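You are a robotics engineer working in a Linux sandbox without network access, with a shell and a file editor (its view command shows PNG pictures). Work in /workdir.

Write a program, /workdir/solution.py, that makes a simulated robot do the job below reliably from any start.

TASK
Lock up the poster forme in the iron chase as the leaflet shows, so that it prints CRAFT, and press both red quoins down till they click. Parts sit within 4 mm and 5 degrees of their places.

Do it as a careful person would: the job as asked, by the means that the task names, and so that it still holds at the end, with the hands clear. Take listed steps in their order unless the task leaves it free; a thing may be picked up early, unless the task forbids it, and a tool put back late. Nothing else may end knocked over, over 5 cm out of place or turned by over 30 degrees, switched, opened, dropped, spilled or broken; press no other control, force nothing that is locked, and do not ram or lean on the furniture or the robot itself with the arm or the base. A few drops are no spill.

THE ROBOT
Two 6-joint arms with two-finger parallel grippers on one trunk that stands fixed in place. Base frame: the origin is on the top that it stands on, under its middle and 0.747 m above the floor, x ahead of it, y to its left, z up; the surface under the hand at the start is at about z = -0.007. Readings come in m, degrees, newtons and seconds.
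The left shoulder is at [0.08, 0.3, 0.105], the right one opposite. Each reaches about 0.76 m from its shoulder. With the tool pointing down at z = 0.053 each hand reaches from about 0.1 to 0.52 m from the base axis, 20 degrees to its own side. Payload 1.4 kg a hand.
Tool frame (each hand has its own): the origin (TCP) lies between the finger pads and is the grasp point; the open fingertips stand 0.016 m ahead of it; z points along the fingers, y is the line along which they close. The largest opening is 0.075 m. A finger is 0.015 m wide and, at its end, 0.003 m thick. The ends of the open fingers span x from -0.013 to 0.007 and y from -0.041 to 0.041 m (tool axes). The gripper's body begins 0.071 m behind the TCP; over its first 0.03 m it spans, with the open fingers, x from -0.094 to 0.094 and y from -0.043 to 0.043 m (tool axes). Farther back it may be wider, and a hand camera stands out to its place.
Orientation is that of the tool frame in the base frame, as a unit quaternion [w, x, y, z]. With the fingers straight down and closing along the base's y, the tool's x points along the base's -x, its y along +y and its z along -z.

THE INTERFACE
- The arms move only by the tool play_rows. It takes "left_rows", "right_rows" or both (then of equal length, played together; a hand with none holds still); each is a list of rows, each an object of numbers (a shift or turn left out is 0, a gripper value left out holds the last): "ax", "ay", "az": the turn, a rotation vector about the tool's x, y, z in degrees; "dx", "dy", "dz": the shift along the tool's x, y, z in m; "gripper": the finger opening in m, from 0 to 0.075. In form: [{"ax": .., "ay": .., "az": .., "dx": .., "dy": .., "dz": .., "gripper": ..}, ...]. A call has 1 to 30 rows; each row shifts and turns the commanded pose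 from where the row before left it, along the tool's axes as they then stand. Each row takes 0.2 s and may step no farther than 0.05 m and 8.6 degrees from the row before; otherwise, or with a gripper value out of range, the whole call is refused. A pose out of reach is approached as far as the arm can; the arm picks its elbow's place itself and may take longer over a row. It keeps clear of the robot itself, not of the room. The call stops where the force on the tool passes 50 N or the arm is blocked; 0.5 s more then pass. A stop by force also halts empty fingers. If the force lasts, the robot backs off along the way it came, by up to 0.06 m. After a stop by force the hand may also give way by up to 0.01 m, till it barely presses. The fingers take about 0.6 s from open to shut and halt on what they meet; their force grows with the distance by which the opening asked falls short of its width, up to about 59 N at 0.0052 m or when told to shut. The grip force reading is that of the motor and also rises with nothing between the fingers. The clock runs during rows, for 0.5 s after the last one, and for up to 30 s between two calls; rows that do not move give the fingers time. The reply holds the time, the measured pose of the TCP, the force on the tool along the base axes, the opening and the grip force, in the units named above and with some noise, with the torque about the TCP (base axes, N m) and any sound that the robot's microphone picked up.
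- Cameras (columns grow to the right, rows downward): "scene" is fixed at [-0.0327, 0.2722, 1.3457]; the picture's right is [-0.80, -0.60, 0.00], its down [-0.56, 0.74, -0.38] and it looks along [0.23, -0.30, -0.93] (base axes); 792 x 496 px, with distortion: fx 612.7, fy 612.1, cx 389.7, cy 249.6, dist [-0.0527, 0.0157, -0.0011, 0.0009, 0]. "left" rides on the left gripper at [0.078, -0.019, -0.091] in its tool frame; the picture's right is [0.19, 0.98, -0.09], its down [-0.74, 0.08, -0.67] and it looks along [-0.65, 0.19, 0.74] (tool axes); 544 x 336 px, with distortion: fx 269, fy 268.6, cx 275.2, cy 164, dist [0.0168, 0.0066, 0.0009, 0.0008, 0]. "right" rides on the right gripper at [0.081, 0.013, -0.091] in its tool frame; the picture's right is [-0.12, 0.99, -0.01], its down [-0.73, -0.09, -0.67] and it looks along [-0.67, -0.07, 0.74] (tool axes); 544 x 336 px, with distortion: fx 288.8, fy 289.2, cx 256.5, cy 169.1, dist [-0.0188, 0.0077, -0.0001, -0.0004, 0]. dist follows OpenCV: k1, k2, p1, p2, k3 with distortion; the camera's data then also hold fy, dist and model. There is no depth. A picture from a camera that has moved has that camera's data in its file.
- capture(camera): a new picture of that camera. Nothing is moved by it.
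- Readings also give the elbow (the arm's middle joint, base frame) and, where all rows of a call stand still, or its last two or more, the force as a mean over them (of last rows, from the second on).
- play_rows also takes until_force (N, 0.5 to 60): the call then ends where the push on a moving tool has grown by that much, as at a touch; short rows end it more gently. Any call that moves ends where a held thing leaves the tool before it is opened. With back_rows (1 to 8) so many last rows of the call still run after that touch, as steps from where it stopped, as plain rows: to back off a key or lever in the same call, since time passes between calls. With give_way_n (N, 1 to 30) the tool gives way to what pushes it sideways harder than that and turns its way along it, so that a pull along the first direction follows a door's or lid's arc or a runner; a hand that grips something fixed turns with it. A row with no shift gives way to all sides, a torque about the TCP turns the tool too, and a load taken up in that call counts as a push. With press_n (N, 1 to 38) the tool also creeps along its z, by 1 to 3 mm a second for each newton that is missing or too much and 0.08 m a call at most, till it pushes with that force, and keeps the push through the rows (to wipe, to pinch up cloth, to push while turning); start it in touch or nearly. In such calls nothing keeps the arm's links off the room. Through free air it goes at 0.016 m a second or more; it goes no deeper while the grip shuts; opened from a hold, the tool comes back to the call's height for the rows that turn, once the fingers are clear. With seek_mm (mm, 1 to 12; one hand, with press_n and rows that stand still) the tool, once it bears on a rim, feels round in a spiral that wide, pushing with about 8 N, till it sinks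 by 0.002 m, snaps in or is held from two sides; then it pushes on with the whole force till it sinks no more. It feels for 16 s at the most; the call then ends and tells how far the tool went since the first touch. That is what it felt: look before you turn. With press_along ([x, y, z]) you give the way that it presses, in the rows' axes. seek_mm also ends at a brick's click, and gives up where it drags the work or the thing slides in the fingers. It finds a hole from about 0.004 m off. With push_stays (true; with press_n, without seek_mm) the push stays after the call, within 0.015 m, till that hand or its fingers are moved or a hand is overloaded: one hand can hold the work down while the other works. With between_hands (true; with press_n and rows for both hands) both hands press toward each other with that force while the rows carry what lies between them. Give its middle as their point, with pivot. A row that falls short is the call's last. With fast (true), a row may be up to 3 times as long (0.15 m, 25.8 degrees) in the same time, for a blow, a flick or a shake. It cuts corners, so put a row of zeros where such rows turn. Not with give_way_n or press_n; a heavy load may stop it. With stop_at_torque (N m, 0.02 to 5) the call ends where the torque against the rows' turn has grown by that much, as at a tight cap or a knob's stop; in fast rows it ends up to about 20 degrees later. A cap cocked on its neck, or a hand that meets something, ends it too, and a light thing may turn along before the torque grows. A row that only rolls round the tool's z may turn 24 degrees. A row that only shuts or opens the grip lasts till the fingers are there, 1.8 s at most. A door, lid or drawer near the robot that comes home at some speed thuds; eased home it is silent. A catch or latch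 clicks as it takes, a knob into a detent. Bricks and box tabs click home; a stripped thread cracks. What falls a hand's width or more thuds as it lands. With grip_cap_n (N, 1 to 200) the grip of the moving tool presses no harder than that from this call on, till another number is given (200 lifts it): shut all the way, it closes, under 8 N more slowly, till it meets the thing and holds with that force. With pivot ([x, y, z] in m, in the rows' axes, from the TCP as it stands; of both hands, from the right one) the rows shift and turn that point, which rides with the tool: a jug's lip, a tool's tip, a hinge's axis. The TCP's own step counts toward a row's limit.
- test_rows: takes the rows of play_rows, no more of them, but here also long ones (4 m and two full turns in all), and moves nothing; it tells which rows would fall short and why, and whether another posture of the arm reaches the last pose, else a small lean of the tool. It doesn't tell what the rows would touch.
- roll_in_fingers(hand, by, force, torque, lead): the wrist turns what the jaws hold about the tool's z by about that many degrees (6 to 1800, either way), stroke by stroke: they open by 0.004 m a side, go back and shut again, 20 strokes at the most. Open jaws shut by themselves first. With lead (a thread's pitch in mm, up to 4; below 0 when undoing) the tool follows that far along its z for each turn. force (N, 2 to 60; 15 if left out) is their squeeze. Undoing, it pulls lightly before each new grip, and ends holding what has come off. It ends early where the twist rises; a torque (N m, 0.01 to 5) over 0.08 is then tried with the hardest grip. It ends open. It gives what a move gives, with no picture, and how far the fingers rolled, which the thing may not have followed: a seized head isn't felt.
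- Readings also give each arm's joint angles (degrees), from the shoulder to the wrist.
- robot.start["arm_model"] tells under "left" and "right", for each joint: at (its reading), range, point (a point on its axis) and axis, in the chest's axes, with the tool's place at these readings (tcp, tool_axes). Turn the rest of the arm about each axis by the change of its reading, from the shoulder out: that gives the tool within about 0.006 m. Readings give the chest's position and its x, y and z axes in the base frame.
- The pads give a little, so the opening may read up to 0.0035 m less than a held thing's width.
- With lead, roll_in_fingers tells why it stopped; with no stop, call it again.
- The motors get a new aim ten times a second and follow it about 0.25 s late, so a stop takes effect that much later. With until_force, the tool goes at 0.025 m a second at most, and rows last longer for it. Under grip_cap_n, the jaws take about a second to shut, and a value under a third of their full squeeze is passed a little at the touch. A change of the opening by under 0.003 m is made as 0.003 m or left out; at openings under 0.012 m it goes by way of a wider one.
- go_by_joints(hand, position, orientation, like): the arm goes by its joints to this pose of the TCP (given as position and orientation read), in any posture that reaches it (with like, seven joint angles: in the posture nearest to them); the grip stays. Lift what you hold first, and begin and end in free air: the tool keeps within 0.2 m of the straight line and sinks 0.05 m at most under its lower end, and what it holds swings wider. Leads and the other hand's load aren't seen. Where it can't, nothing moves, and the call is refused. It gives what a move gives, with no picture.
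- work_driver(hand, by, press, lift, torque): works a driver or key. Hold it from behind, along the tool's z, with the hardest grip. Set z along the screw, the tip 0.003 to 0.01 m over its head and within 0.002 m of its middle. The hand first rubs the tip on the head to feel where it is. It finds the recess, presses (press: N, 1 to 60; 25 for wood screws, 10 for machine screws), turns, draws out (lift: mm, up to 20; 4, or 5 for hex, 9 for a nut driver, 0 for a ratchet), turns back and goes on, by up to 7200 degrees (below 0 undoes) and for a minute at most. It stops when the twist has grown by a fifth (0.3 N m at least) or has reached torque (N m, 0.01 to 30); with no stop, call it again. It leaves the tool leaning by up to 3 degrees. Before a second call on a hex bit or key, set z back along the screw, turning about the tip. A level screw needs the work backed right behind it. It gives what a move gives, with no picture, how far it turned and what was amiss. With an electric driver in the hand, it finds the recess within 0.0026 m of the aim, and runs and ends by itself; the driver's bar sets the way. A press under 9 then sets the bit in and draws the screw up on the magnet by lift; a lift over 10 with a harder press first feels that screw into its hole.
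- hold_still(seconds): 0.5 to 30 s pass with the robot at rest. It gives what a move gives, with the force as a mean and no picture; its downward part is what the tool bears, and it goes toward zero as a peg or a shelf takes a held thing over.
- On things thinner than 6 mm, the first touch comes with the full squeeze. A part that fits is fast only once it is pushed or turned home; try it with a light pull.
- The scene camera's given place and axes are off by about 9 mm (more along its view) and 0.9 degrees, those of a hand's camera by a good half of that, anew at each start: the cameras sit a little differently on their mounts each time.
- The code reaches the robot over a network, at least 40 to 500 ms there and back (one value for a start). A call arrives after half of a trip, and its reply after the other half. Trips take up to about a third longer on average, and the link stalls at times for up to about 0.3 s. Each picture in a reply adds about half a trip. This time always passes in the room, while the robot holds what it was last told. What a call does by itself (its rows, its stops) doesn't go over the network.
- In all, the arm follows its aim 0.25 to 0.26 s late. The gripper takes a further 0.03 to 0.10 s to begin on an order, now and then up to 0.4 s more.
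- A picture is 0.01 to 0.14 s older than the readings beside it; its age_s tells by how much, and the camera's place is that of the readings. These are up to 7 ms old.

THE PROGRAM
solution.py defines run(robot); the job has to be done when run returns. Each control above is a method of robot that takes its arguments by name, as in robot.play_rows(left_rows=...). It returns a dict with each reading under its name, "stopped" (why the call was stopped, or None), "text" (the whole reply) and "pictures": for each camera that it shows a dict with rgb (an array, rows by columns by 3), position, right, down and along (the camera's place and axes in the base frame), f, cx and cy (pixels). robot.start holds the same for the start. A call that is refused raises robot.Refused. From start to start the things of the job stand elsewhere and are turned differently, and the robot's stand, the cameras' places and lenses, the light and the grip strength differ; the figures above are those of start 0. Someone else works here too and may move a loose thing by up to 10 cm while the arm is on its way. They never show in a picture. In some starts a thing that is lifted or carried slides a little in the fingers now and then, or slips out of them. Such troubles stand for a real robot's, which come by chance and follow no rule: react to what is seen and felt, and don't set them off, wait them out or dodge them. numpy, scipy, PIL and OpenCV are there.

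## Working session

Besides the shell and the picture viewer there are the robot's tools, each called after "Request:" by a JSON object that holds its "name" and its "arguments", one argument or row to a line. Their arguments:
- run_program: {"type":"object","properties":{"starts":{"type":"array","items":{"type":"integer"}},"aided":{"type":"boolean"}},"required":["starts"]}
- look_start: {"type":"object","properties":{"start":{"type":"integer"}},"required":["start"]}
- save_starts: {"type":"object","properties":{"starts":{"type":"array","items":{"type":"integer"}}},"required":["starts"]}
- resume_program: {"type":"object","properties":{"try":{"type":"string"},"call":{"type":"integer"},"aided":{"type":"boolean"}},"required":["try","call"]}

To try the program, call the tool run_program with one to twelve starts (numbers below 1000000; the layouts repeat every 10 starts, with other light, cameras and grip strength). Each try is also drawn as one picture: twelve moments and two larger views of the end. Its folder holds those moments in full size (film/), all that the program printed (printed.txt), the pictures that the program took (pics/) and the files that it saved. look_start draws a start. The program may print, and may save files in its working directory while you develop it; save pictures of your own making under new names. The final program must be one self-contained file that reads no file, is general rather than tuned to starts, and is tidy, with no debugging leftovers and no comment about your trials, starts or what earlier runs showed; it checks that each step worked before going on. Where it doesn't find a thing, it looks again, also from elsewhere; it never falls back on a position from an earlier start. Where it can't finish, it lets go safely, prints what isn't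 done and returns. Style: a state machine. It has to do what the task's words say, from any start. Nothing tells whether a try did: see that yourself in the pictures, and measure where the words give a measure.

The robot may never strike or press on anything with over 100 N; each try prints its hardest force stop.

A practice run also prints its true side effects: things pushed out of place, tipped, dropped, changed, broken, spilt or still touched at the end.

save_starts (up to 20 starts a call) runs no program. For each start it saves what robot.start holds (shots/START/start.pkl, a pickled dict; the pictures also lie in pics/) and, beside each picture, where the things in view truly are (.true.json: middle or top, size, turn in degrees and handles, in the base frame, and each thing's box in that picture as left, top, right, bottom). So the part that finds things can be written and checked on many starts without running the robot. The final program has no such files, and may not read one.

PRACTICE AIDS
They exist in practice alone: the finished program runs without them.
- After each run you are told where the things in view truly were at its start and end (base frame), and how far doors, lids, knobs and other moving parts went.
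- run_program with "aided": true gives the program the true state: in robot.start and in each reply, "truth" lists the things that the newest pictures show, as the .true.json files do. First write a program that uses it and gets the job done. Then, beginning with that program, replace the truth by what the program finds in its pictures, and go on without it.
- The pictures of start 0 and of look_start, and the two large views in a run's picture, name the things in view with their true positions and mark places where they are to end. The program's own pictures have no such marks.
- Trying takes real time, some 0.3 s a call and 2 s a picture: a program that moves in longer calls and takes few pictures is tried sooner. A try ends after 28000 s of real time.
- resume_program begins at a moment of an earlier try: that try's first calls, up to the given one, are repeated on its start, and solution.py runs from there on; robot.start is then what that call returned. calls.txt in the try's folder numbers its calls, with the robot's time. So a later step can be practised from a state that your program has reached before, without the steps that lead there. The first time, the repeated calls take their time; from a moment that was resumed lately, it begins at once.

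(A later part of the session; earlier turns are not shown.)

View /workdir/runs/002_start1/pics/000_scene.png

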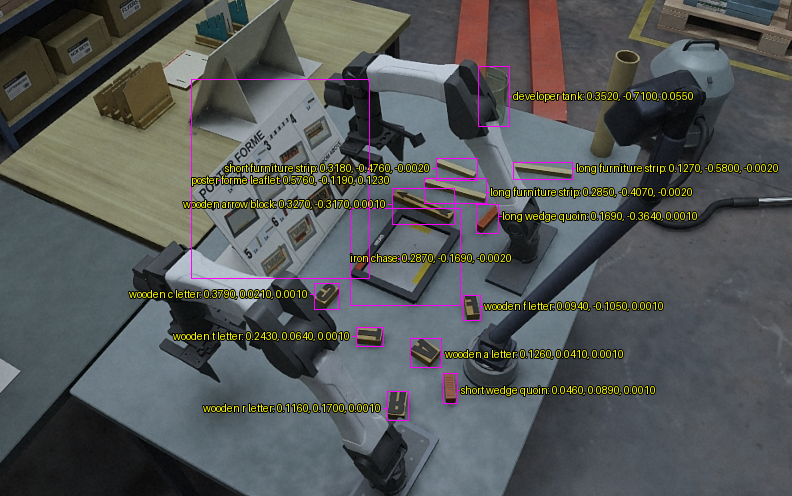

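View /workdir/v/m0.png

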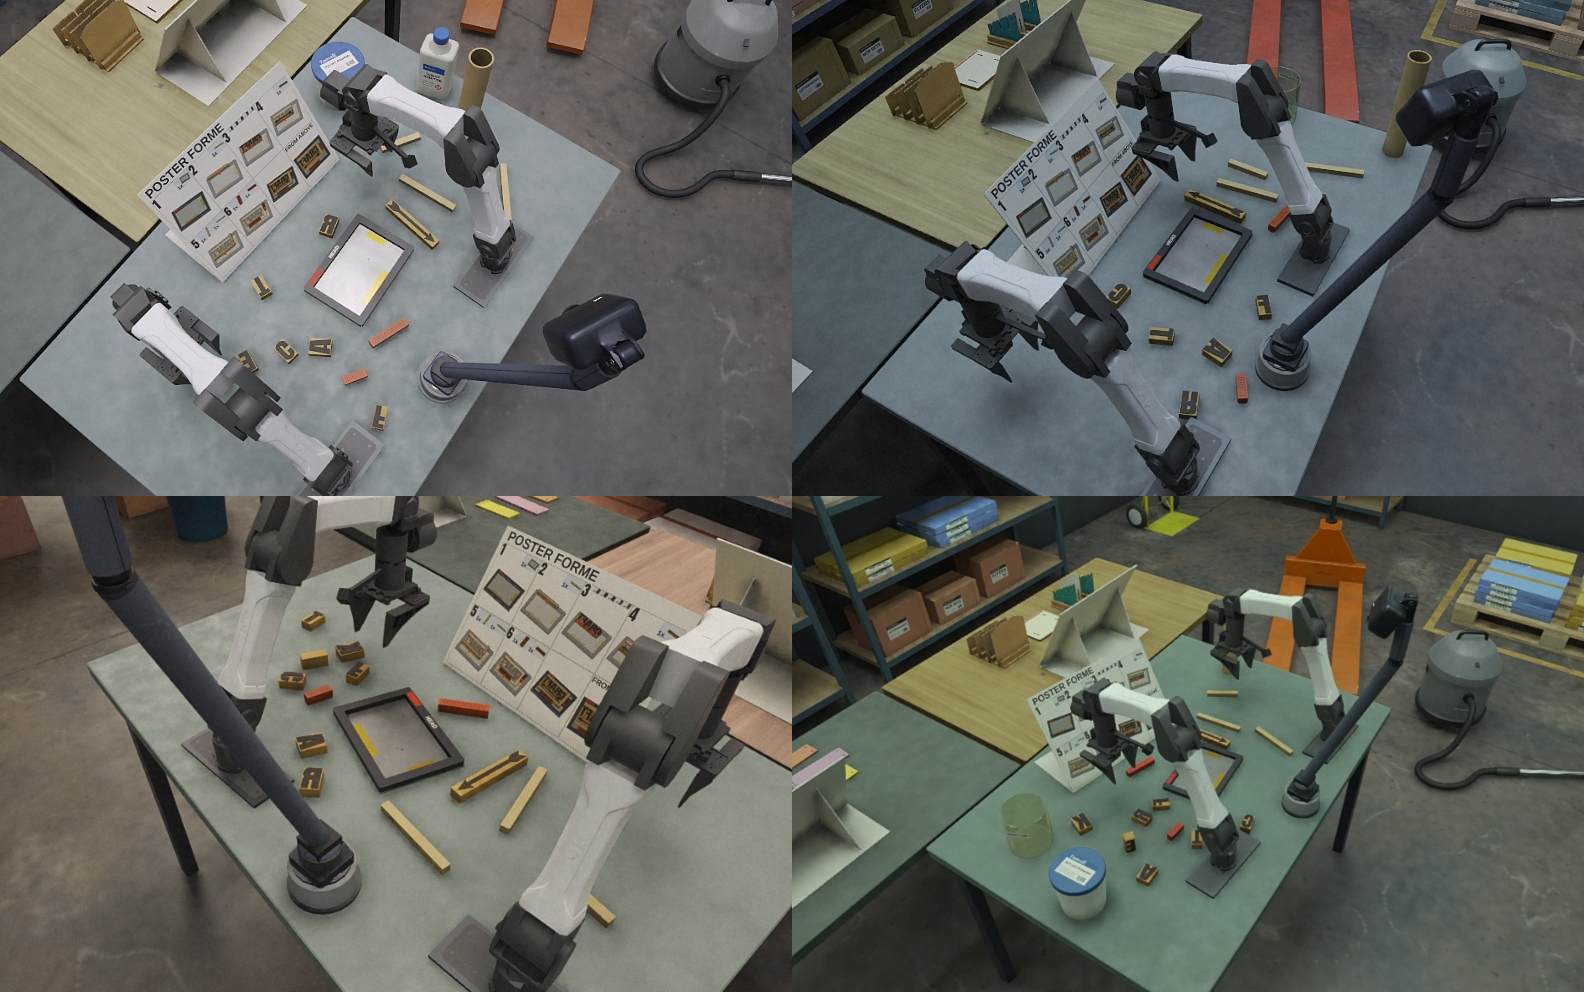

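View /workdir/v/m4.png

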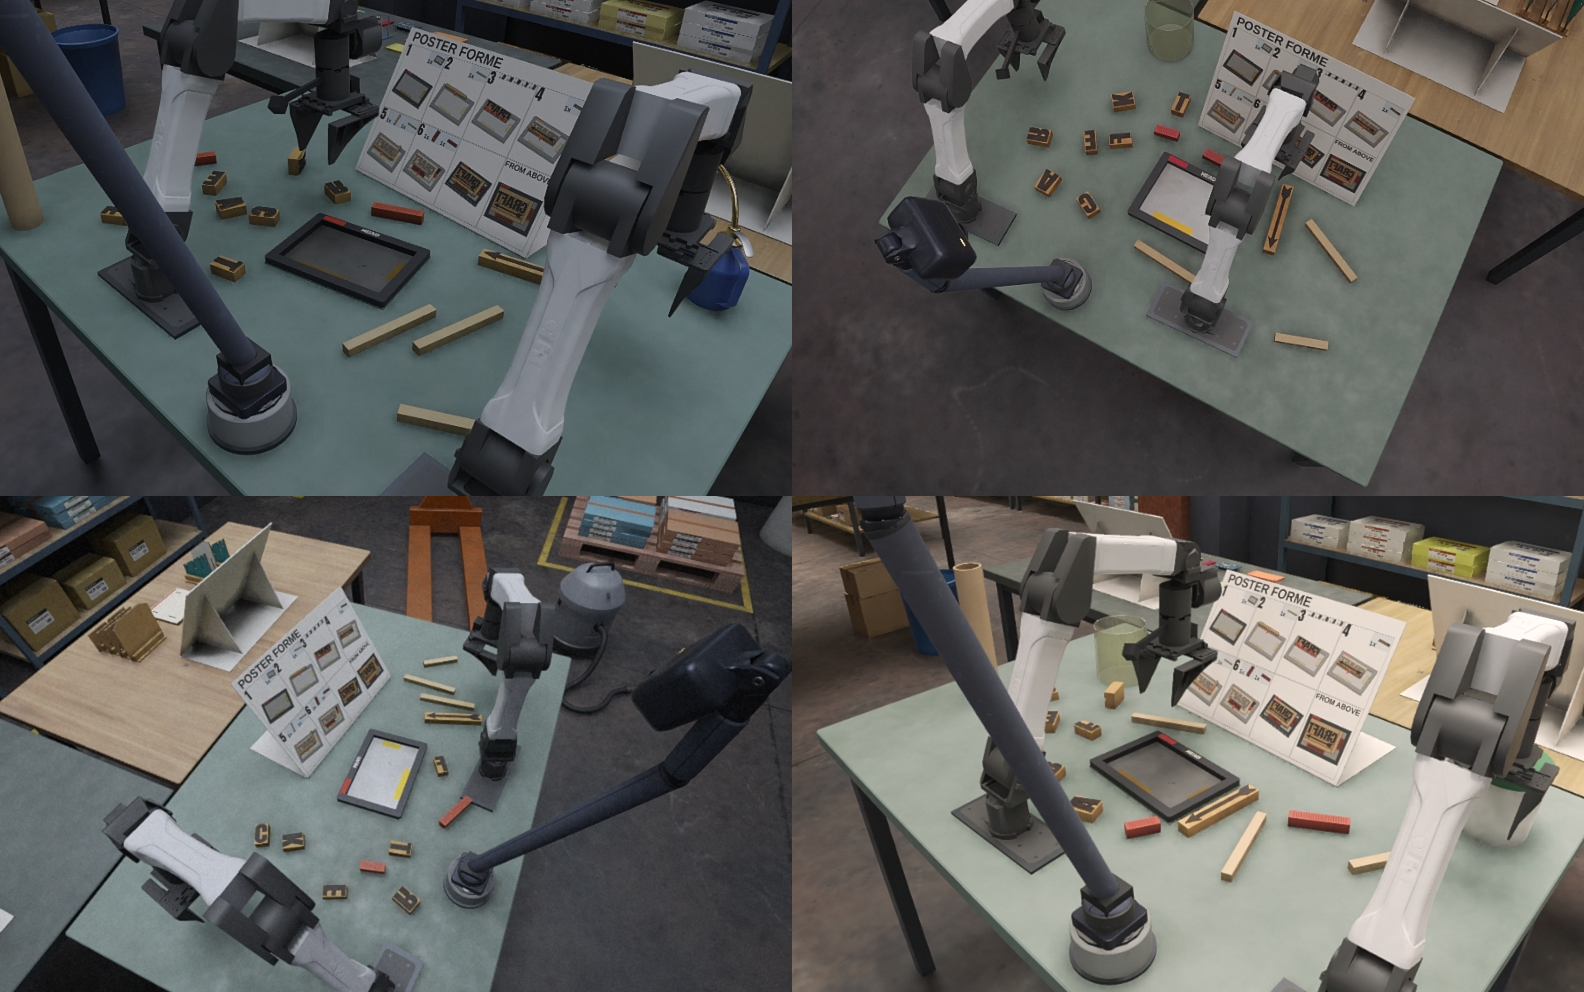

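View /workdir/v/m8.png

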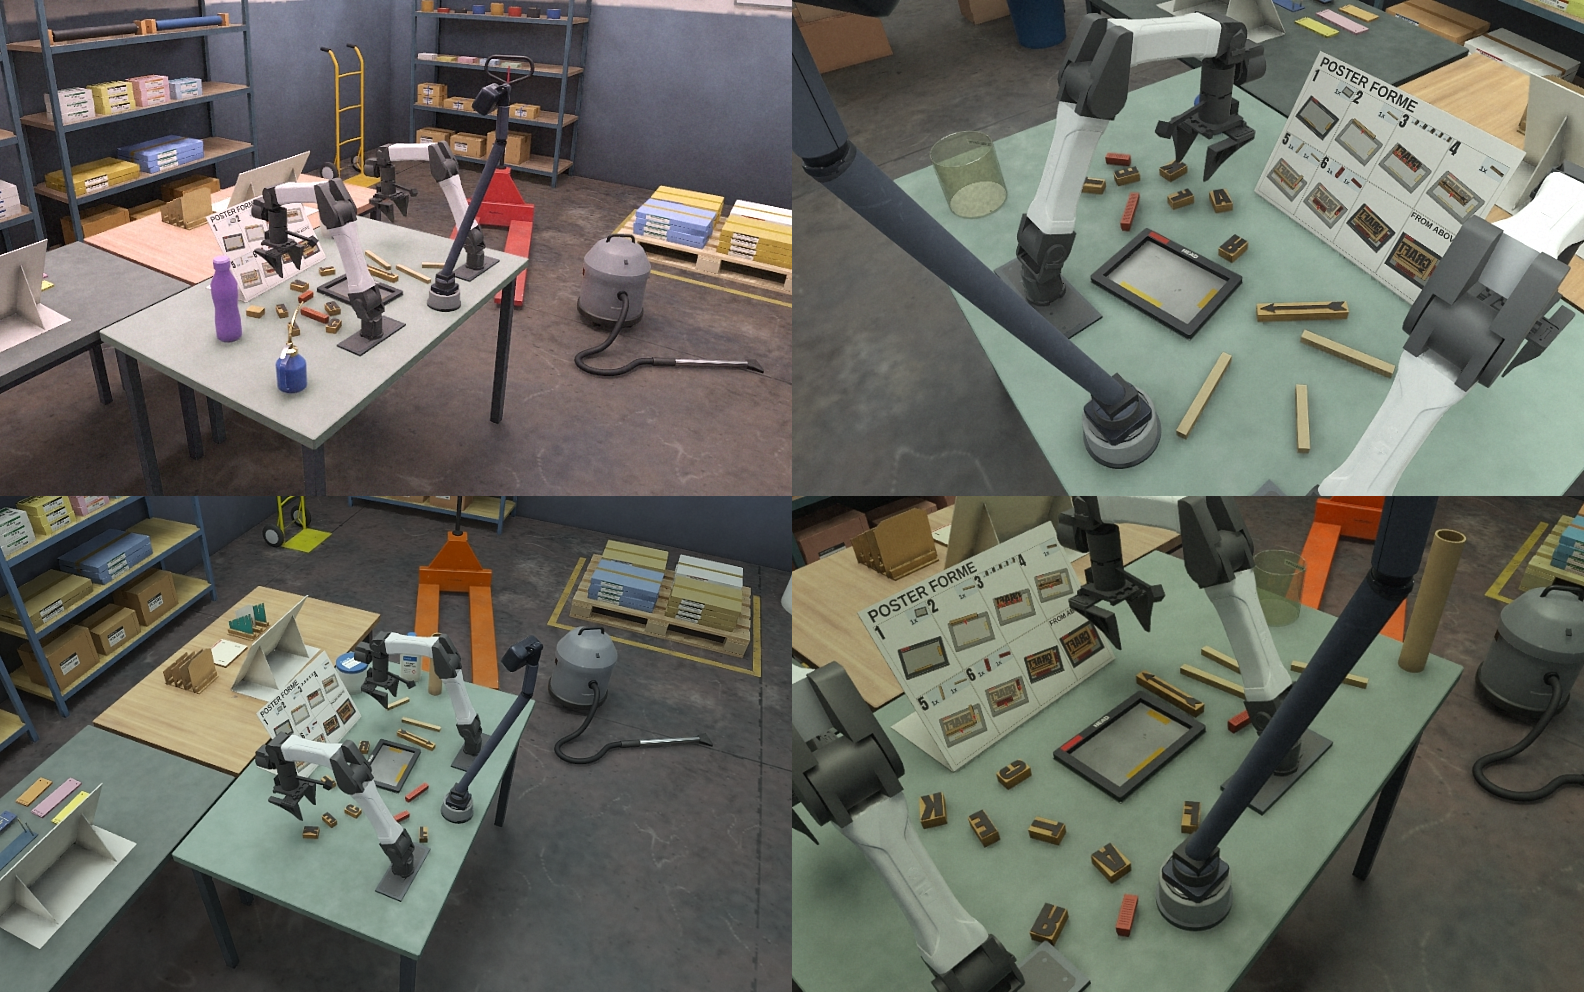

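```bash
cd /workdir; cat > lt.py <<'E'
import json,sys,glob
def truth(i):
    out=[]
    for f in sorted(glob.glob(f'shots/{i}/pics/*.true.json')):
        for t in json.load(open(f))['things']:
            if not any(t['name']==o['name'] and t['centre']==o['centre'] for o in out): out.append(t)
    return out
if __name__=='__main__':
  for i in map(int,sys.argv[1:]):
    print('--',i)
    for t in truth(i):
        print(t['name'].replace('wooden ','').replace(' furniture','').replace(' letter',''),*[int(round(1000*x)) for x in t['centre']],'|',*[int(round(1000*x)) for x in t['size']],'|',int(t['yaw']),t['tilt'],{k:v for k,v in t.items() if k not in('name','centre','size','yaw','tilt','box','foot_top_z')} or '',end='; ')
    print()
E
python3 lt.py 1 2 3 4 5 6 7 9 10 11 12 13 14 17
```

```text
-- 1
iron chase 287 -169 -2 | 229 163 16 | -89 0 ; t 243 64 1 | 28 49 23 | 113 0 ; f 94 -105 1 | 27 49 23 | -145 0 ; a 126 41 1 | 37 49 23 | 82 0 ; r 116 170 1 | 34 49 23 | 23 0 ; c 379 21 1 | 30 49 23 | 177 0 ; arrow block 327 -317 1 | 157 25 23 | 179 0 ; long strip 127 -580 -2 | 157 17 16 | 19 0 ; long strip 285 -407 -2 | 157 17 16 | 7 0 ; short strip 318 -476 -2 | 107 17 16 | 0 0 ; long wedge quoin 169 -364 1 | 97 19 21 | 82 0 ; short wedge quoin 46 89 1 | 19 54 21 | 31 0 ; k 413 161 1 | 38 53 22 | -120 0 ; poster forme leaflet 576 -119 123 | 420 193 265 | -86 0 ; developer tank 352 -710 55 | 120 120 130 | -4 0 ; 
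-- 2
iron chase 300 137 2 | 229 163 16 | -112 0 ; t 453 539 6 | 28 49 23 | -85 0 ; f 382 321 6 | 27 49 23 | 103 0 ; a 175 228 6 | 37 49 23 | -117 0 ; r 115 158 6 | 33 49 23 | -51 0 ; c 274 400 6 | 30 49 23 | 36 0 ; arrow block 337 -50 6 | 157 25 23 | -11 0 ; long strip 335 -122 2 | 157 16 16 | 11 0 ; long strip 151 -42 2 | 157 16 16 | 80 0 ; short strip 236 -291 2 | 107 16 16 | -101 0 ; long wedge quoin 445 94 5 | 97 19 21 | -59 0 ; short wedge quoin 279 326 5 | 19 54 21 | 73 0 ; k 426 390 5 | 38 53 22 | -114 0 ; e 351 420 8 | 28 55 24 | 63 90 ; poster forme leaflet 606 5 127 | 420 193 265 | -98 0 ; 
-- 3
iron chase 292 66 -1 | 225 160 15 | -81 0 ; t 156 286 3 | 28 48 22 | 36 0 ; f 312 245 3 | 26 48 22 | -47 0 ; a 189 454 3 | 36 48 22 | 9 0 ; r 323 315 3 | 33 48 22 | -85 0 ; c 78 158 3 | 30 48 22 | -165 0 ; arrow block 376 -67 3 | 154 24 22 | 5 0 ; long strip 389 -148 -1 | 154 16 15 | 8 0 ; long strip 198 -177 -1 | 154 16 15 | -13 0 ; short strip 466 -281 -1 | 105 16 15 | 35 0 ; long wedge quoin 457 163 2 | 95 19 21 | -103 0 ; short wedge quoin 219 299 2 | 19 53 21 | 0 0 ; cardboard core 528 -419 137 | 56 56 290 | -123 0 ; k 440 431 3 | 39 55 24 | -108 0 ; e 285 411 18 | 27 53 25 | -122 90 ; poster forme leaflet 618 136 124 | 420 193 265 | -96 0 ; 
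-- 4
iron chase 320 145 1 | 223 159 15 | -78 0 ; t 163 259 5 | 28 48 22 | -166 0 ; f 122 532 5 | 26 48 22 | 31 0 ; a 282 405 5 | 36 48 22 | -112 0 ; r 455 304 5 | 33 48 22 | 161 0 ; c 303 337 5 | 29 48 22 | 32 0 ; arrow block 486 -89 5 | 153 24 22 | -77 0 ; long strip 234 -22 1 | 153 16 15 | 167 0 ; long strip 301 -93 1 | 153 16 15 | 164 0 ; short strip 149 -175 1 | 104 16 15 | 117 0 ; long wedge quoin 475 171 4 | 95 19 21 | 114 0 ; short wedge quoin 360 602 4 | 19 53 21 | -120 0 ; k 477 442 12 | 37 52 22 | 121 90 ; e 315 500 6 | 27 54 24 | -59 0 ; oil can 662 -313 87 | 186 78 186 | -139 0 {'handles': [[0.593, -0.373, 0.053]]}; poster forme leaflet 634 136 126 | 420 193 265 | -94 0 ; 
-- 5
iron chase 292 -171 1 | 247 176 17 | -93 0 ; t 520 -33 5 | 31 53 24 | -86 0 ; f 369 55 5 | 29 53 24 | 30 0 ; a 199 158 5 | 40 53 24 | 86 0 ; r 296 237 5 | 36 53 24 | -166 0 ; c 189 46 5 | 32 53 24 | -31 0 ; arrow block 345 -363 5 | 169 27 24 | 8 0 ; long strip 141 -179 1 | 169 18 17 | 82 0 ; long strip 326 -501 1 | 169 18 17 | -121 0 ; short strip 105 -520 1 | 115 18 17 | -75 0 ; long wedge quoin 419 -193 4 | 105 21 23 | -94 0 ; short wedge quoin 434 -37 4 | 21 59 23 | -174 0 ; poster forme leaflet 567 -310 126 | 420 193 265 | -95 0 ; e 334 117 6 | 28 54 25 | -58 0 ; k 468 99 5 | 38 54 25 | -144 0 ; developer tank 677 73 58 | 120 120 130 | 129 0 ; 
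-- 6
iron chase 304 -168 -2 | 231 165 16 | -81 0 ; t 167 1 2 | 29 50 23 | 108 0 ; f 181 -248 2 | 27 50 23 | -140 0 ; a 309 213 2 | 37 50 23 | 146 0 ; r 103 97 2 | 34 50 23 | 76 0 ; c 466 121 2 | 30 50 23 | 36 0 ; arrow block 218 -410 2 | 158 25 23 | -155 0 ; long strip 335 -502 -2 | 158 17 16 | 6 0 ; long strip 259 -462 -2 | 158 17 16 | 12 0 ; short strip 347 -608 -2 | 108 17 16 | -139 0 ; long wedge quoin 94 -143 1 | 98 20 22 | 72 0 ; short wedge quoin 201 69 1 | 20 55 22 | -71 0 ; k 392 101 2 | 34 48 24 | -53 0 ; e 246 153 2 | 26 52 22 | -61 0 ; 
-- 7
iron chase 326 219 3 | 226 161 15 | -97 0 ; f 336 432 7 | 26 49 22 | -177 0 ; a 162 241 7 | 36 49 22 | 20 0 ; r 192 371 7 | 33 49 22 | -161 0 ; c 377 619 7 | 30 49 22 | -109 0 ; arrow block 305 74 7 | 155 24 22 | -8 0 ; long strip 264 -8 3 | 155 16 15 | 17 0 ; long strip 463 333 3 | 155 16 15 | -68 0 ; short strip 366 -184 3 | 106 16 15 | 146 0 ; long wedge quoin 380 -66 6 | 96 19 21 | -62 0 ; short wedge quoin 190 135 6 | 19 54 21 | 59 0 ; tub 566 -279 60 | 132 132 128 | -160 0 ; k 463 491 15 | 39 54 24 | 115 90 ; poster forme leaflet 612 166 128 | 420 193 265 | -96 0 ; e 308 515 6 | 28 55 22 | -50 0 ; developer tank 566 573 61 | 120 120 130 | 59 0 ; 
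-- 9
iron chase 230 178 3 | 219 156 15 | -78 0 ; t 284 481 7 | 27 47 22 | 37 0 ; f 390 325 7 | 26 47 22 | -104 0 ; a 445 267 7 | 35 47 22 | -28 0 ; r 369 153 7 | 32 47 22 | 97 0 ; arrow block 349 -30 7 | 150 24 22 | -41 0 ; long strip 127 -36 3 | 150 16 15 | -159 0 ; long strip 337 -133 3 | 150 16 15 | -71 0 ; short strip 201 -159 3 | 102 16 15 | 43 0 ; long wedge quoin 292 363 6 | 93 19 20 | -139 0 ; short wedge quoin 377 518 6 | 19 52 20 | -143 0 ; k 441 408 7 | 35 49 22 | -88 0 ; e 355 457 7 | 25 50 23 | -109 0 ; oil can 602 469 89 | 186 78 186 | 42 0 {'handles': [[0.67, 0.53, 0.055]]}; poster forme leaflet 607 33 128 | 420 193 265 | -93 0 ; developer tank 88 614 61 | 120 120 130 | 125 0 ; 
-- 10
iron chase 300 -91 1 | 228 162 15 | -86 0 ; t 451 82 5 | 28 49 22 | 70 0 ; f 58 151 5 | 27 49 22 | 25 0 ; r 424 -132 5 | 33 49 22 | -162 0 ; c 310 162 5 | 30 49 22 | 84 0 ; arrow block 269 -256 5 | 156 25 22 | -7 0 ; long strip 289 -348 1 | 156 16 15 | 4 0 ; short strip 426 -423 1 | 106 16 15 | -120 0 ; long wedge quoin 153 -9 4 | 97 19 21 | 70 0 ; short wedge quoin 153 115 4 | 19 54 21 | -31 0 ; k 387 303 5 | 35 48 22 | -68 0 ; e 360 231 6 | 25 49 24 | -111 0 ; cardboard core 327 -574 126 | 56 56 265 | 11 0 ; tub 644 -452 57 | 132 132 128 | -110 0 ; poster forme leaflet 622 -86 126 | 420 193 265 | -92 0 ; chemical bottle 457 -616 100 | 86 66 214 | -164 0 ; 
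-- 11
iron chase 287 -169 -2 | 229 163 16 | -89 0 ; t 243 64 1 | 28 49 23 | 113 0 ; f 94 -105 1 | 27 49 23 | -145 0 ; a 126 41 1 | 37 49 23 | 82 0 ; r 116 170 1 | 34 49 23 | 23 0 ; c 379 21 1 | 30 49 23 | 177 0 ; arrow block 327 -317 1 | 157 25 23 | 179 0 ; long strip 127 -580 -2 | 157 17 16 | 19 0 ; long strip 285 -407 -2 | 157 17 16 | 7 0 ; short strip 318 -476 -2 | 107 17 16 | 0 0 ; long wedge quoin 169 -364 1 | 97 19 21 | 82 0 ; short wedge quoin 46 89 1 | 19 54 21 | 31 0 ; k 413 161 1 | 38 53 22 | -120 0 ; e 320 128 2 | 27 54 24 | -102 0 ; poster forme leaflet 576 -119 123 | 420 193 265 | -86 0 ; developer tank 352 -710 55 | 120 120 130 | -4 0 ; 
-- 12
iron chase 300 137 2 | 229 163 16 | -112 0 ; t 453 539 6 | 28 49 23 | -85 0 ; f 382 321 6 | 27 49 23 | 103 0 ; a 175 228 6 | 37 49 23 | -117 0 ; r 115 158 6 | 33 49 23 | -51 0 ; c 274 400 6 | 30 49 23 | 36 0 ; arrow block 337 -50 6 | 157 25 23 | -11 0 ; long strip 335 -122 2 | 157 16 16 | 11 0 ; long strip 151 -42 2 | 157 16 16 | 80 0 ; short strip 236 -291 2 | 107 16 16 | -101 0 ; long wedge quoin 445 94 5 | 97 19 21 | -59 0 ; short wedge quoin 279 326 5 | 19 54 21 | 73 0 ; k 426 390 5 | 38 53 22 | -114 0 ; e 351 420 8 | 28 55 24 | 63 90 ; poster forme leaflet 606 5 127 | 420 193 265 | -98 0 ; 
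-- 13
iron chase 292 66 -1 | 225 160 15 | -81 0 ; t 156 286 3 | 28 48 22 | 36 0 ; f 312 245 3 | 26 48 22 | -47 0 ; a 189 454 3 | 36 48 22 | 9 0 ; r 323 315 3 | 33 48 22 | -85 0 ; c 78 158 3 | 30 48 22 | -165 0 ; arrow block 376 -67 3 | 154 24 22 | 5 0 ; long strip 389 -148 -1 | 154 16 15 | 8 0 ; long strip 198 -177 -1 | 154 16 15 | -13 0 ; short strip 466 -281 -1 | 105 16 15 | 35 0 ; long wedge quoin 457 163 2 | 95 19 21 | -103 0 ; short wedge quoin 219 299 2 | 19 53 21 | 0 0 ; cardboard core 528 -419 137 | 56 56 290 | -123 0 ; k 440 431 3 | 39 55 24 | -108 0 ; e 285 411 18 | 27 53 25 | -122 90 ; poster forme leaflet 618 136 124 | 420 193 265 | -96 0 ; 
-- 14
iron chase 320 145 1 | 223 159 15 | -78 0 ; t 163 259 5 | 28 48 22 | -166 0 ; f 122 532 5 | 26 48 22 | 31 0 ; a 282 405 5 | 36 48 22 | -112 0 ; r 455 304 5 | 33 48 22 | 161 0 ; c 303 337 5 | 29 48 22 | 32 0 ; arrow block 486 -89 5 | 153 24 22 | -77 0 ; long strip 234 -22 1 | 153 16 15 | 167 0 ; long strip 301 -93 1 | 153 16 15 | 164 0 ; short strip 149 -175 1 | 104 16 15 | 117 0 ; long wedge quoin 475 171 4 | 95 19 21 | 114 0 ; short wedge quoin 360 602 4 | 19 53 21 | -120 0 ; k 477 442 12 | 37 52 22 | 121 90 ; e 315 500 6 | 27 54 24 | -59 0 ; oil can 662 -313 87 | 186 78 186 | -139 0 {'handles': [[0.593, -0.373, 0.053]]}; poster forme leaflet 634 136 126 | 420 193 265 | -94 0 ; 
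-- 17
iron chase 326 219 3 | 226 161 15 | -97 0 ; t 163 467 7 | 28 49 22 | -104 0 ; f 336 432 7 | 26 49 22 | -177 0 ; a 162 241 7 | 36 49 22 | 20 0 ; r 192 371 7 | 33 49 22 | -161 0 ; c 377 619 7 | 30 49 22 | -109 0 ; arrow block 305 74 7 | 155 24 22 | -8 0 ; long strip 264 -8 3 | 155 16 15 | 17 0 ; long strip 463 333 3 | 155 16 15 | -68 0 ; short strip 366 -184 3 | 106 16 15 | 146 0 ; long wedge quoin 380 -66 6 | 96 19 21 | -62 0 ; short wedge quoin 190 135 6 | 19 54 21 | 59 0 ; tub 566 -279 60 | 132 132 128 | -160 0 ; k 463 491 15 | 39 54 24 | 115 90 ; poster forme leaflet 612 166 128 | 420 193 265 | -96 0 ; e 308 515 6 | 28 55 22 | -50 0 ; 
```

```bash
cd /workdir; python3 -c "
import cv2,numpy as np
a=cv2.imread('shots/9/pics/000_scene.png')[40:310,450:750]
b=cv2.imread('shots/11/pics/000_scene.png')[15:285,50:350]
cv2.imwrite('v/a.png',cv2.resize(np.hstack([a,b]),None,fx=3,fy=3,interpolation=cv2.INTER_CUBIC))
"
```

```text
(no output)
```

View /workdir/v/a.png

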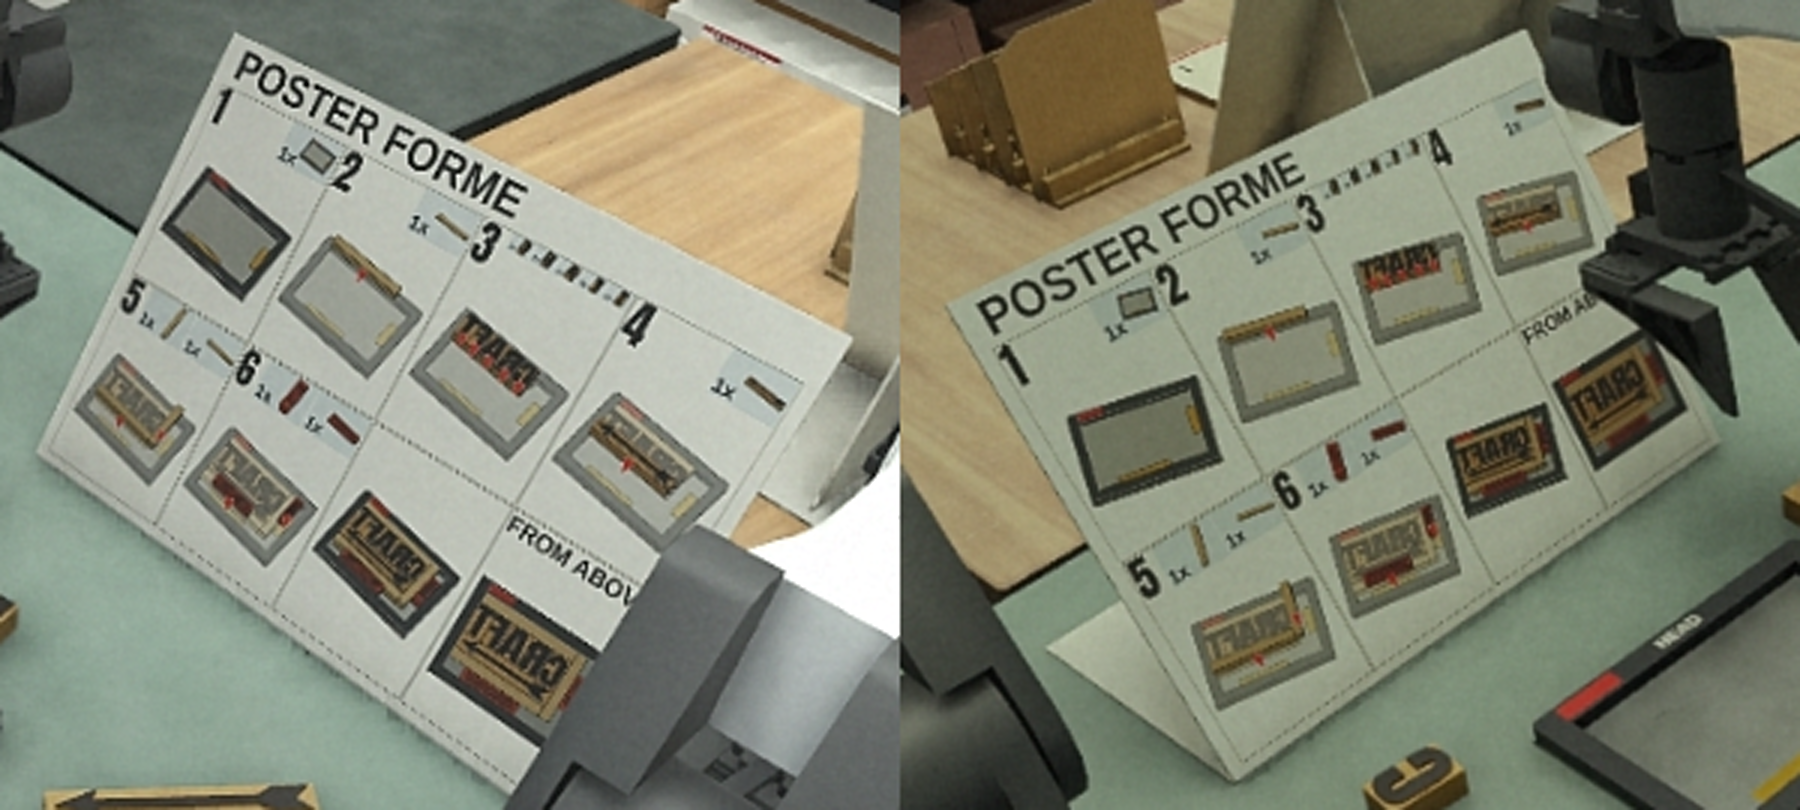

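```bash
cd /workdir; cat > k0.py <<'E'
import pickle,numpy as np
from scipy.spatial.transform import Rotation as Rot
np.set_printoptions(precision=4,suppress=True,linewidth=150)
for s in (0,5):
  d=pickle.load(open(f'shots/{s}/start.pkl','rb'))
  for h in ('left','right'):
    m=d['arm_model'][h]
    q=np.array([0,0,0,90,90,90,0.])
    T=np.eye(4)
    print(h,m['at'])
    for i in range(7):
        a=np.array(m['axis'][i]);p=np.array(m['point'][i])
        if not a.any(): continue
        print(i,T[:3,:3]@p+T[:3,3],T[:3,:3]@a)
        R=Rot.from_rotvec(a/np.linalg.norm(a)*np.radians(q[i]-m['at'][i])).as_matrix()
        M=np.eye(4);M[:3,:3]=R;M[:3,3]=p-R@p
        T=T@M
    print(T[:3,:3]@m['tcp']+T[:3,3]); print((T[:3,:3]@np.array(m['tool_axes']).T).ravel())
for s in range(20):
  d=pickle.load(open(f'shots/{s}/start.pkl','rb'))
  o=[]
  for h in ('left','right'):
    w=d[h+'_orientation'];R=Rot.from_quat(w[1:]+w[:1]).as_matrix();p=d['pictures'][h]
    o+=[(R.T@(p['position']-d[h+'_position'])).round(3),(R.T@p['along']).round(2),(R.T@p['right']).round(2),p['f']]
  print(s,*o)
E
python3 k0.py
python3 -c "
import cv2,numpy as np
ims=[cv2.imread(f'shots/{i}/pics/000_{h}.png') for i,h in [(2,'left'),(3,'left'),(4,'left'),(7,'left'),(8,'left'),(9,'left'),(1,'right'),(5,'right'),(6,'right')]]
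cv2.imwrite('v/a.png',np.vstack([np.hstack(ims[k:k+3]) for k in (0,3,6)]))"
```

```text
left [0.49, 25.17, 0.0, 78.96, 76.58, 89.72, 0.68]
0 [ 0.06    0.3    -0.0409] [ 0.  0. -1.]
1 [0.08 0.3  0.  ] [-0.0001  1.      0.    ]
3 [0.08   0.2999 0.2641] [-0.0001  1.     -0.    ]
4 [0.325  0.3    0.3241] [-0.0001  1.      0.    ]
5 [0.3645 0.3    0.2501] [1.     0.0001 0.0002]
6 [0.3249 0.3    0.2148] [-0.0001 -0.0001  1.    ]
[0.2809 0.3    0.0837]
[-1.     -0.0001  0.0001 -0.0001  1.      0.0001 -0.0001  0.     -1.    ]
right [0.51, 26.07, 0.0, 72.85, 83.05, 89.62, 0.68]
0 [ 0.06   -0.3    -0.0409] [0. 0. 1.]
1 [ 0.08 -0.3  -0.  ] [-0.0001  1.      0.    ]
3 [ 0.08  -0.3    0.264] [-0.0001  1.     -0.    ]
4 [ 0.325  -0.3     0.3241] [-0.0001  1.      0.    ]
5 [ 0.3645 -0.3     0.25  ] [-1. -0.  0.]
6 [ 0.325  -0.3     0.2147] [ 0.      0.0001 -1.    ]
[ 0.281  -0.3     0.0837]
[-1.     -0.0001  0.     -0.0001  1.      0.0001 -0.0001  0.0001 -1.    ]
left [0.5, 25.28, 0.0, 76.63, 79.23, 89.42, 0.5]
0 [ 0.06    0.3    -0.0409] [ 0.  0. -1.]
1 [0.08 0.3  0.  ] [-0.  1.  0.]
3 [0.08  0.3   0.264] [-0.  1.  0.]
4 [0.325 0.3   0.324] [-0.  1.  0.]
5 [0.3645 0.3    0.25  ] [ 1.  0. -0.]
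6 [0.325  0.3    0.2147] [ 0. -0.  1.]
[0.2811 0.3    0.0837]
[-1. -0. -0.  0.  1.  0.  0.  0. -1.]
right [0.5, 26.41, 0.0, 73.83, 81.9, 89.54, -0.14]
0 [ 0.06   -0.3    -0.0409] [0. 0. 1.]
1 [ 0.08 -0.3   0.  ] [-0.0001  1.      0.    ]
3 [ 0.08  -0.3    0.264] [-0.0001  1.      0.    ]
4 [ 0.325  -0.3     0.3241] [-0.0001  1.      0.    ]
5 [ 0.3645 -0.3     0.2501] [-1.     -0.0001 -0.0001]
6 [ 0.325  -0.3     0.2148] [ 0.0001 -0.0001 -1.    ]
[ 0.281  -0.3     0.0837]
[-1.     -0.      0.0001 -0.      1.     -0.0001 -0.0001 -0.     -1.    ]
0 [ 0.079 -0.019 -0.093] [-0.65  0.19  0.74] [ 0.19  0.98 -0.09] 269.0 [ 0.08   0.014 -0.092] [-0.67 -0.07  0.74] [-0.12  0.99 -0.01] 288.8
1 [ 0.08  -0.017 -0.094] [-0.62  0.16  0.77] [ 0.15  0.98 -0.08] 245.7 [ 0.084  0.018 -0.095] [-0.59 -0.07  0.8 ] [-0.24  0.97 -0.09] 271.8
2 [ 0.081 -0.01  -0.096] [-0.68  0.16  0.71] [ 0.16  0.98 -0.07] 295.2 [ 0.079  0.019 -0.091] [-0.69 -0.14  0.71] [-0.19  0.98  0.02] 287.9
3 [ 0.085 -0.014 -0.095] [-0.63  0.1   0.77] [0.17 0.99 0.01] 266.4 [ 0.073  0.021 -0.091] [-0.6  -0.17  0.78] [-0.23  0.97  0.03] 257.7
4 [ 0.081 -0.013 -0.094] [-0.64  0.2   0.74] [0.31 0.95 0.02] 260.6 [ 0.081  0.017 -0.094] [-0.67 -0.11  0.73] [-0.25  0.97 -0.08] 267.5
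5 [ 0.081 -0.018 -0.095] [-0.67  0.13  0.73] [0.25 0.97 0.06] 248.9 [ 0.075  0.014 -0.093] [-0.62 -0.18  0.76] [-0.23  0.97  0.03] 285.4
6 [ 0.083 -0.021 -0.092] [-0.64  0.08  0.77] [0.2  0.98 0.05] 245.5 [ 0.08   0.015 -0.09 ] [-0.6  -0.13  0.79] [-0.14  0.99  0.05] 233.7
7 [ 0.082 -0.016 -0.095] [-0.65  0.1   0.75] [ 0.13  0.99 -0.01] 272.1 [ 0.084  0.017 -0.094] [-0.65 -0.16  0.74] [-0.24  0.97  0.  ] 286.1
8 [ 0.085 -0.012 -0.095] [-0.58  0.15  0.8 ] [ 0.24  0.97 -0.  ] 247.4 [ 0.081  0.013 -0.092] [-0.61 -0.19  0.77] [-0.25  0.97  0.04] 289.5
9 [ 0.077 -0.012 -0.092] [-0.59  0.07  0.81] [ 0.11  0.99 -0.01] 289.1 [ 0.076  0.016 -0.092] [-0.66 -0.08  0.75] [-0.21  0.98 -0.07] 258.1
10 [ 0.087 -0.018 -0.095] [-0.7   0.14  0.7 ] [0.26 0.96 0.06] 274.0 [ 0.08   0.014 -0.091] [-0.63 -0.17  0.76] [-0.17  0.98  0.08] 240.5
11 [ 0.078 -0.018 -0.095] [-0.6   0.08  0.79] [0.15 0.99 0.01] 265.9 [ 0.074  0.022 -0.091] [-0.6  -0.08  0.8 ] [-0.12  0.99  0.  ] 253.2
12 [ 0.087 -0.016 -0.095] [-0.65  0.17  0.74] [ 0.21  0.98 -0.04] 258.1 [ 0.08   0.021 -0.095] [-0.69 -0.09  0.72] [-0.19  0.98 -0.05] 302.2
13 [ 0.081 -0.021 -0.091] [-0.59  0.14  0.8 ] [ 0.15  0.99 -0.06] 262.2 [ 0.083  0.017 -0.095] [-0.63 -0.11  0.77] [-0.17  0.99  0.01] 246.8
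14 [ 0.075 -0.02  -0.092] [-0.7   0.13  0.7 ] [0.26 0.96 0.08] 234.9 [ 0.073  0.021 -0.093] [-0.61 -0.17  0.77] [-0.18  0.98  0.08] 276.6
15 [ 0.077 -0.016 -0.093] [-0.67  0.1   0.74] [ 0.13  0.99 -0.02] 305.1 [ 0.079  0.019 -0.095] [-0.61 -0.14  0.78] [-0.25  0.97 -0.03] 260.7
16 [ 0.079 -0.015 -0.092] [-0.59  0.17  0.79] [ 0.22  0.98 -0.05] 274.3 [ 0.081  0.019 -0.094] [-0.65 -0.14  0.75] [-0.26  0.97 -0.04] 284.6
17 [ 0.079 -0.01  -0.092] [-0.6   0.13  0.79] [0.23 0.97 0.01] 238.9 [ 0.079  0.017 -0.095] [-0.65 -0.15  0.74] [-0.28  0.96 -0.05] 260.2
18 [ 0.074 -0.017 -0.091] [-0.6   0.19  0.78] [ 0.22  0.97 -0.07] 271.7 [ 0.076  0.017 -0.094] [-0.7  -0.16  0.7 ] [-0.22  0.98 -0.  ] 275.1
19 [ 0.081 -0.018 -0.092] [-0.63  0.09  0.77] [0.17 0.99 0.02] 227.2 [ 0.085  0.014 -0.095] [-0.69 -0.18  0.7 ] [-0.17  0.98  0.09] 283.8
```

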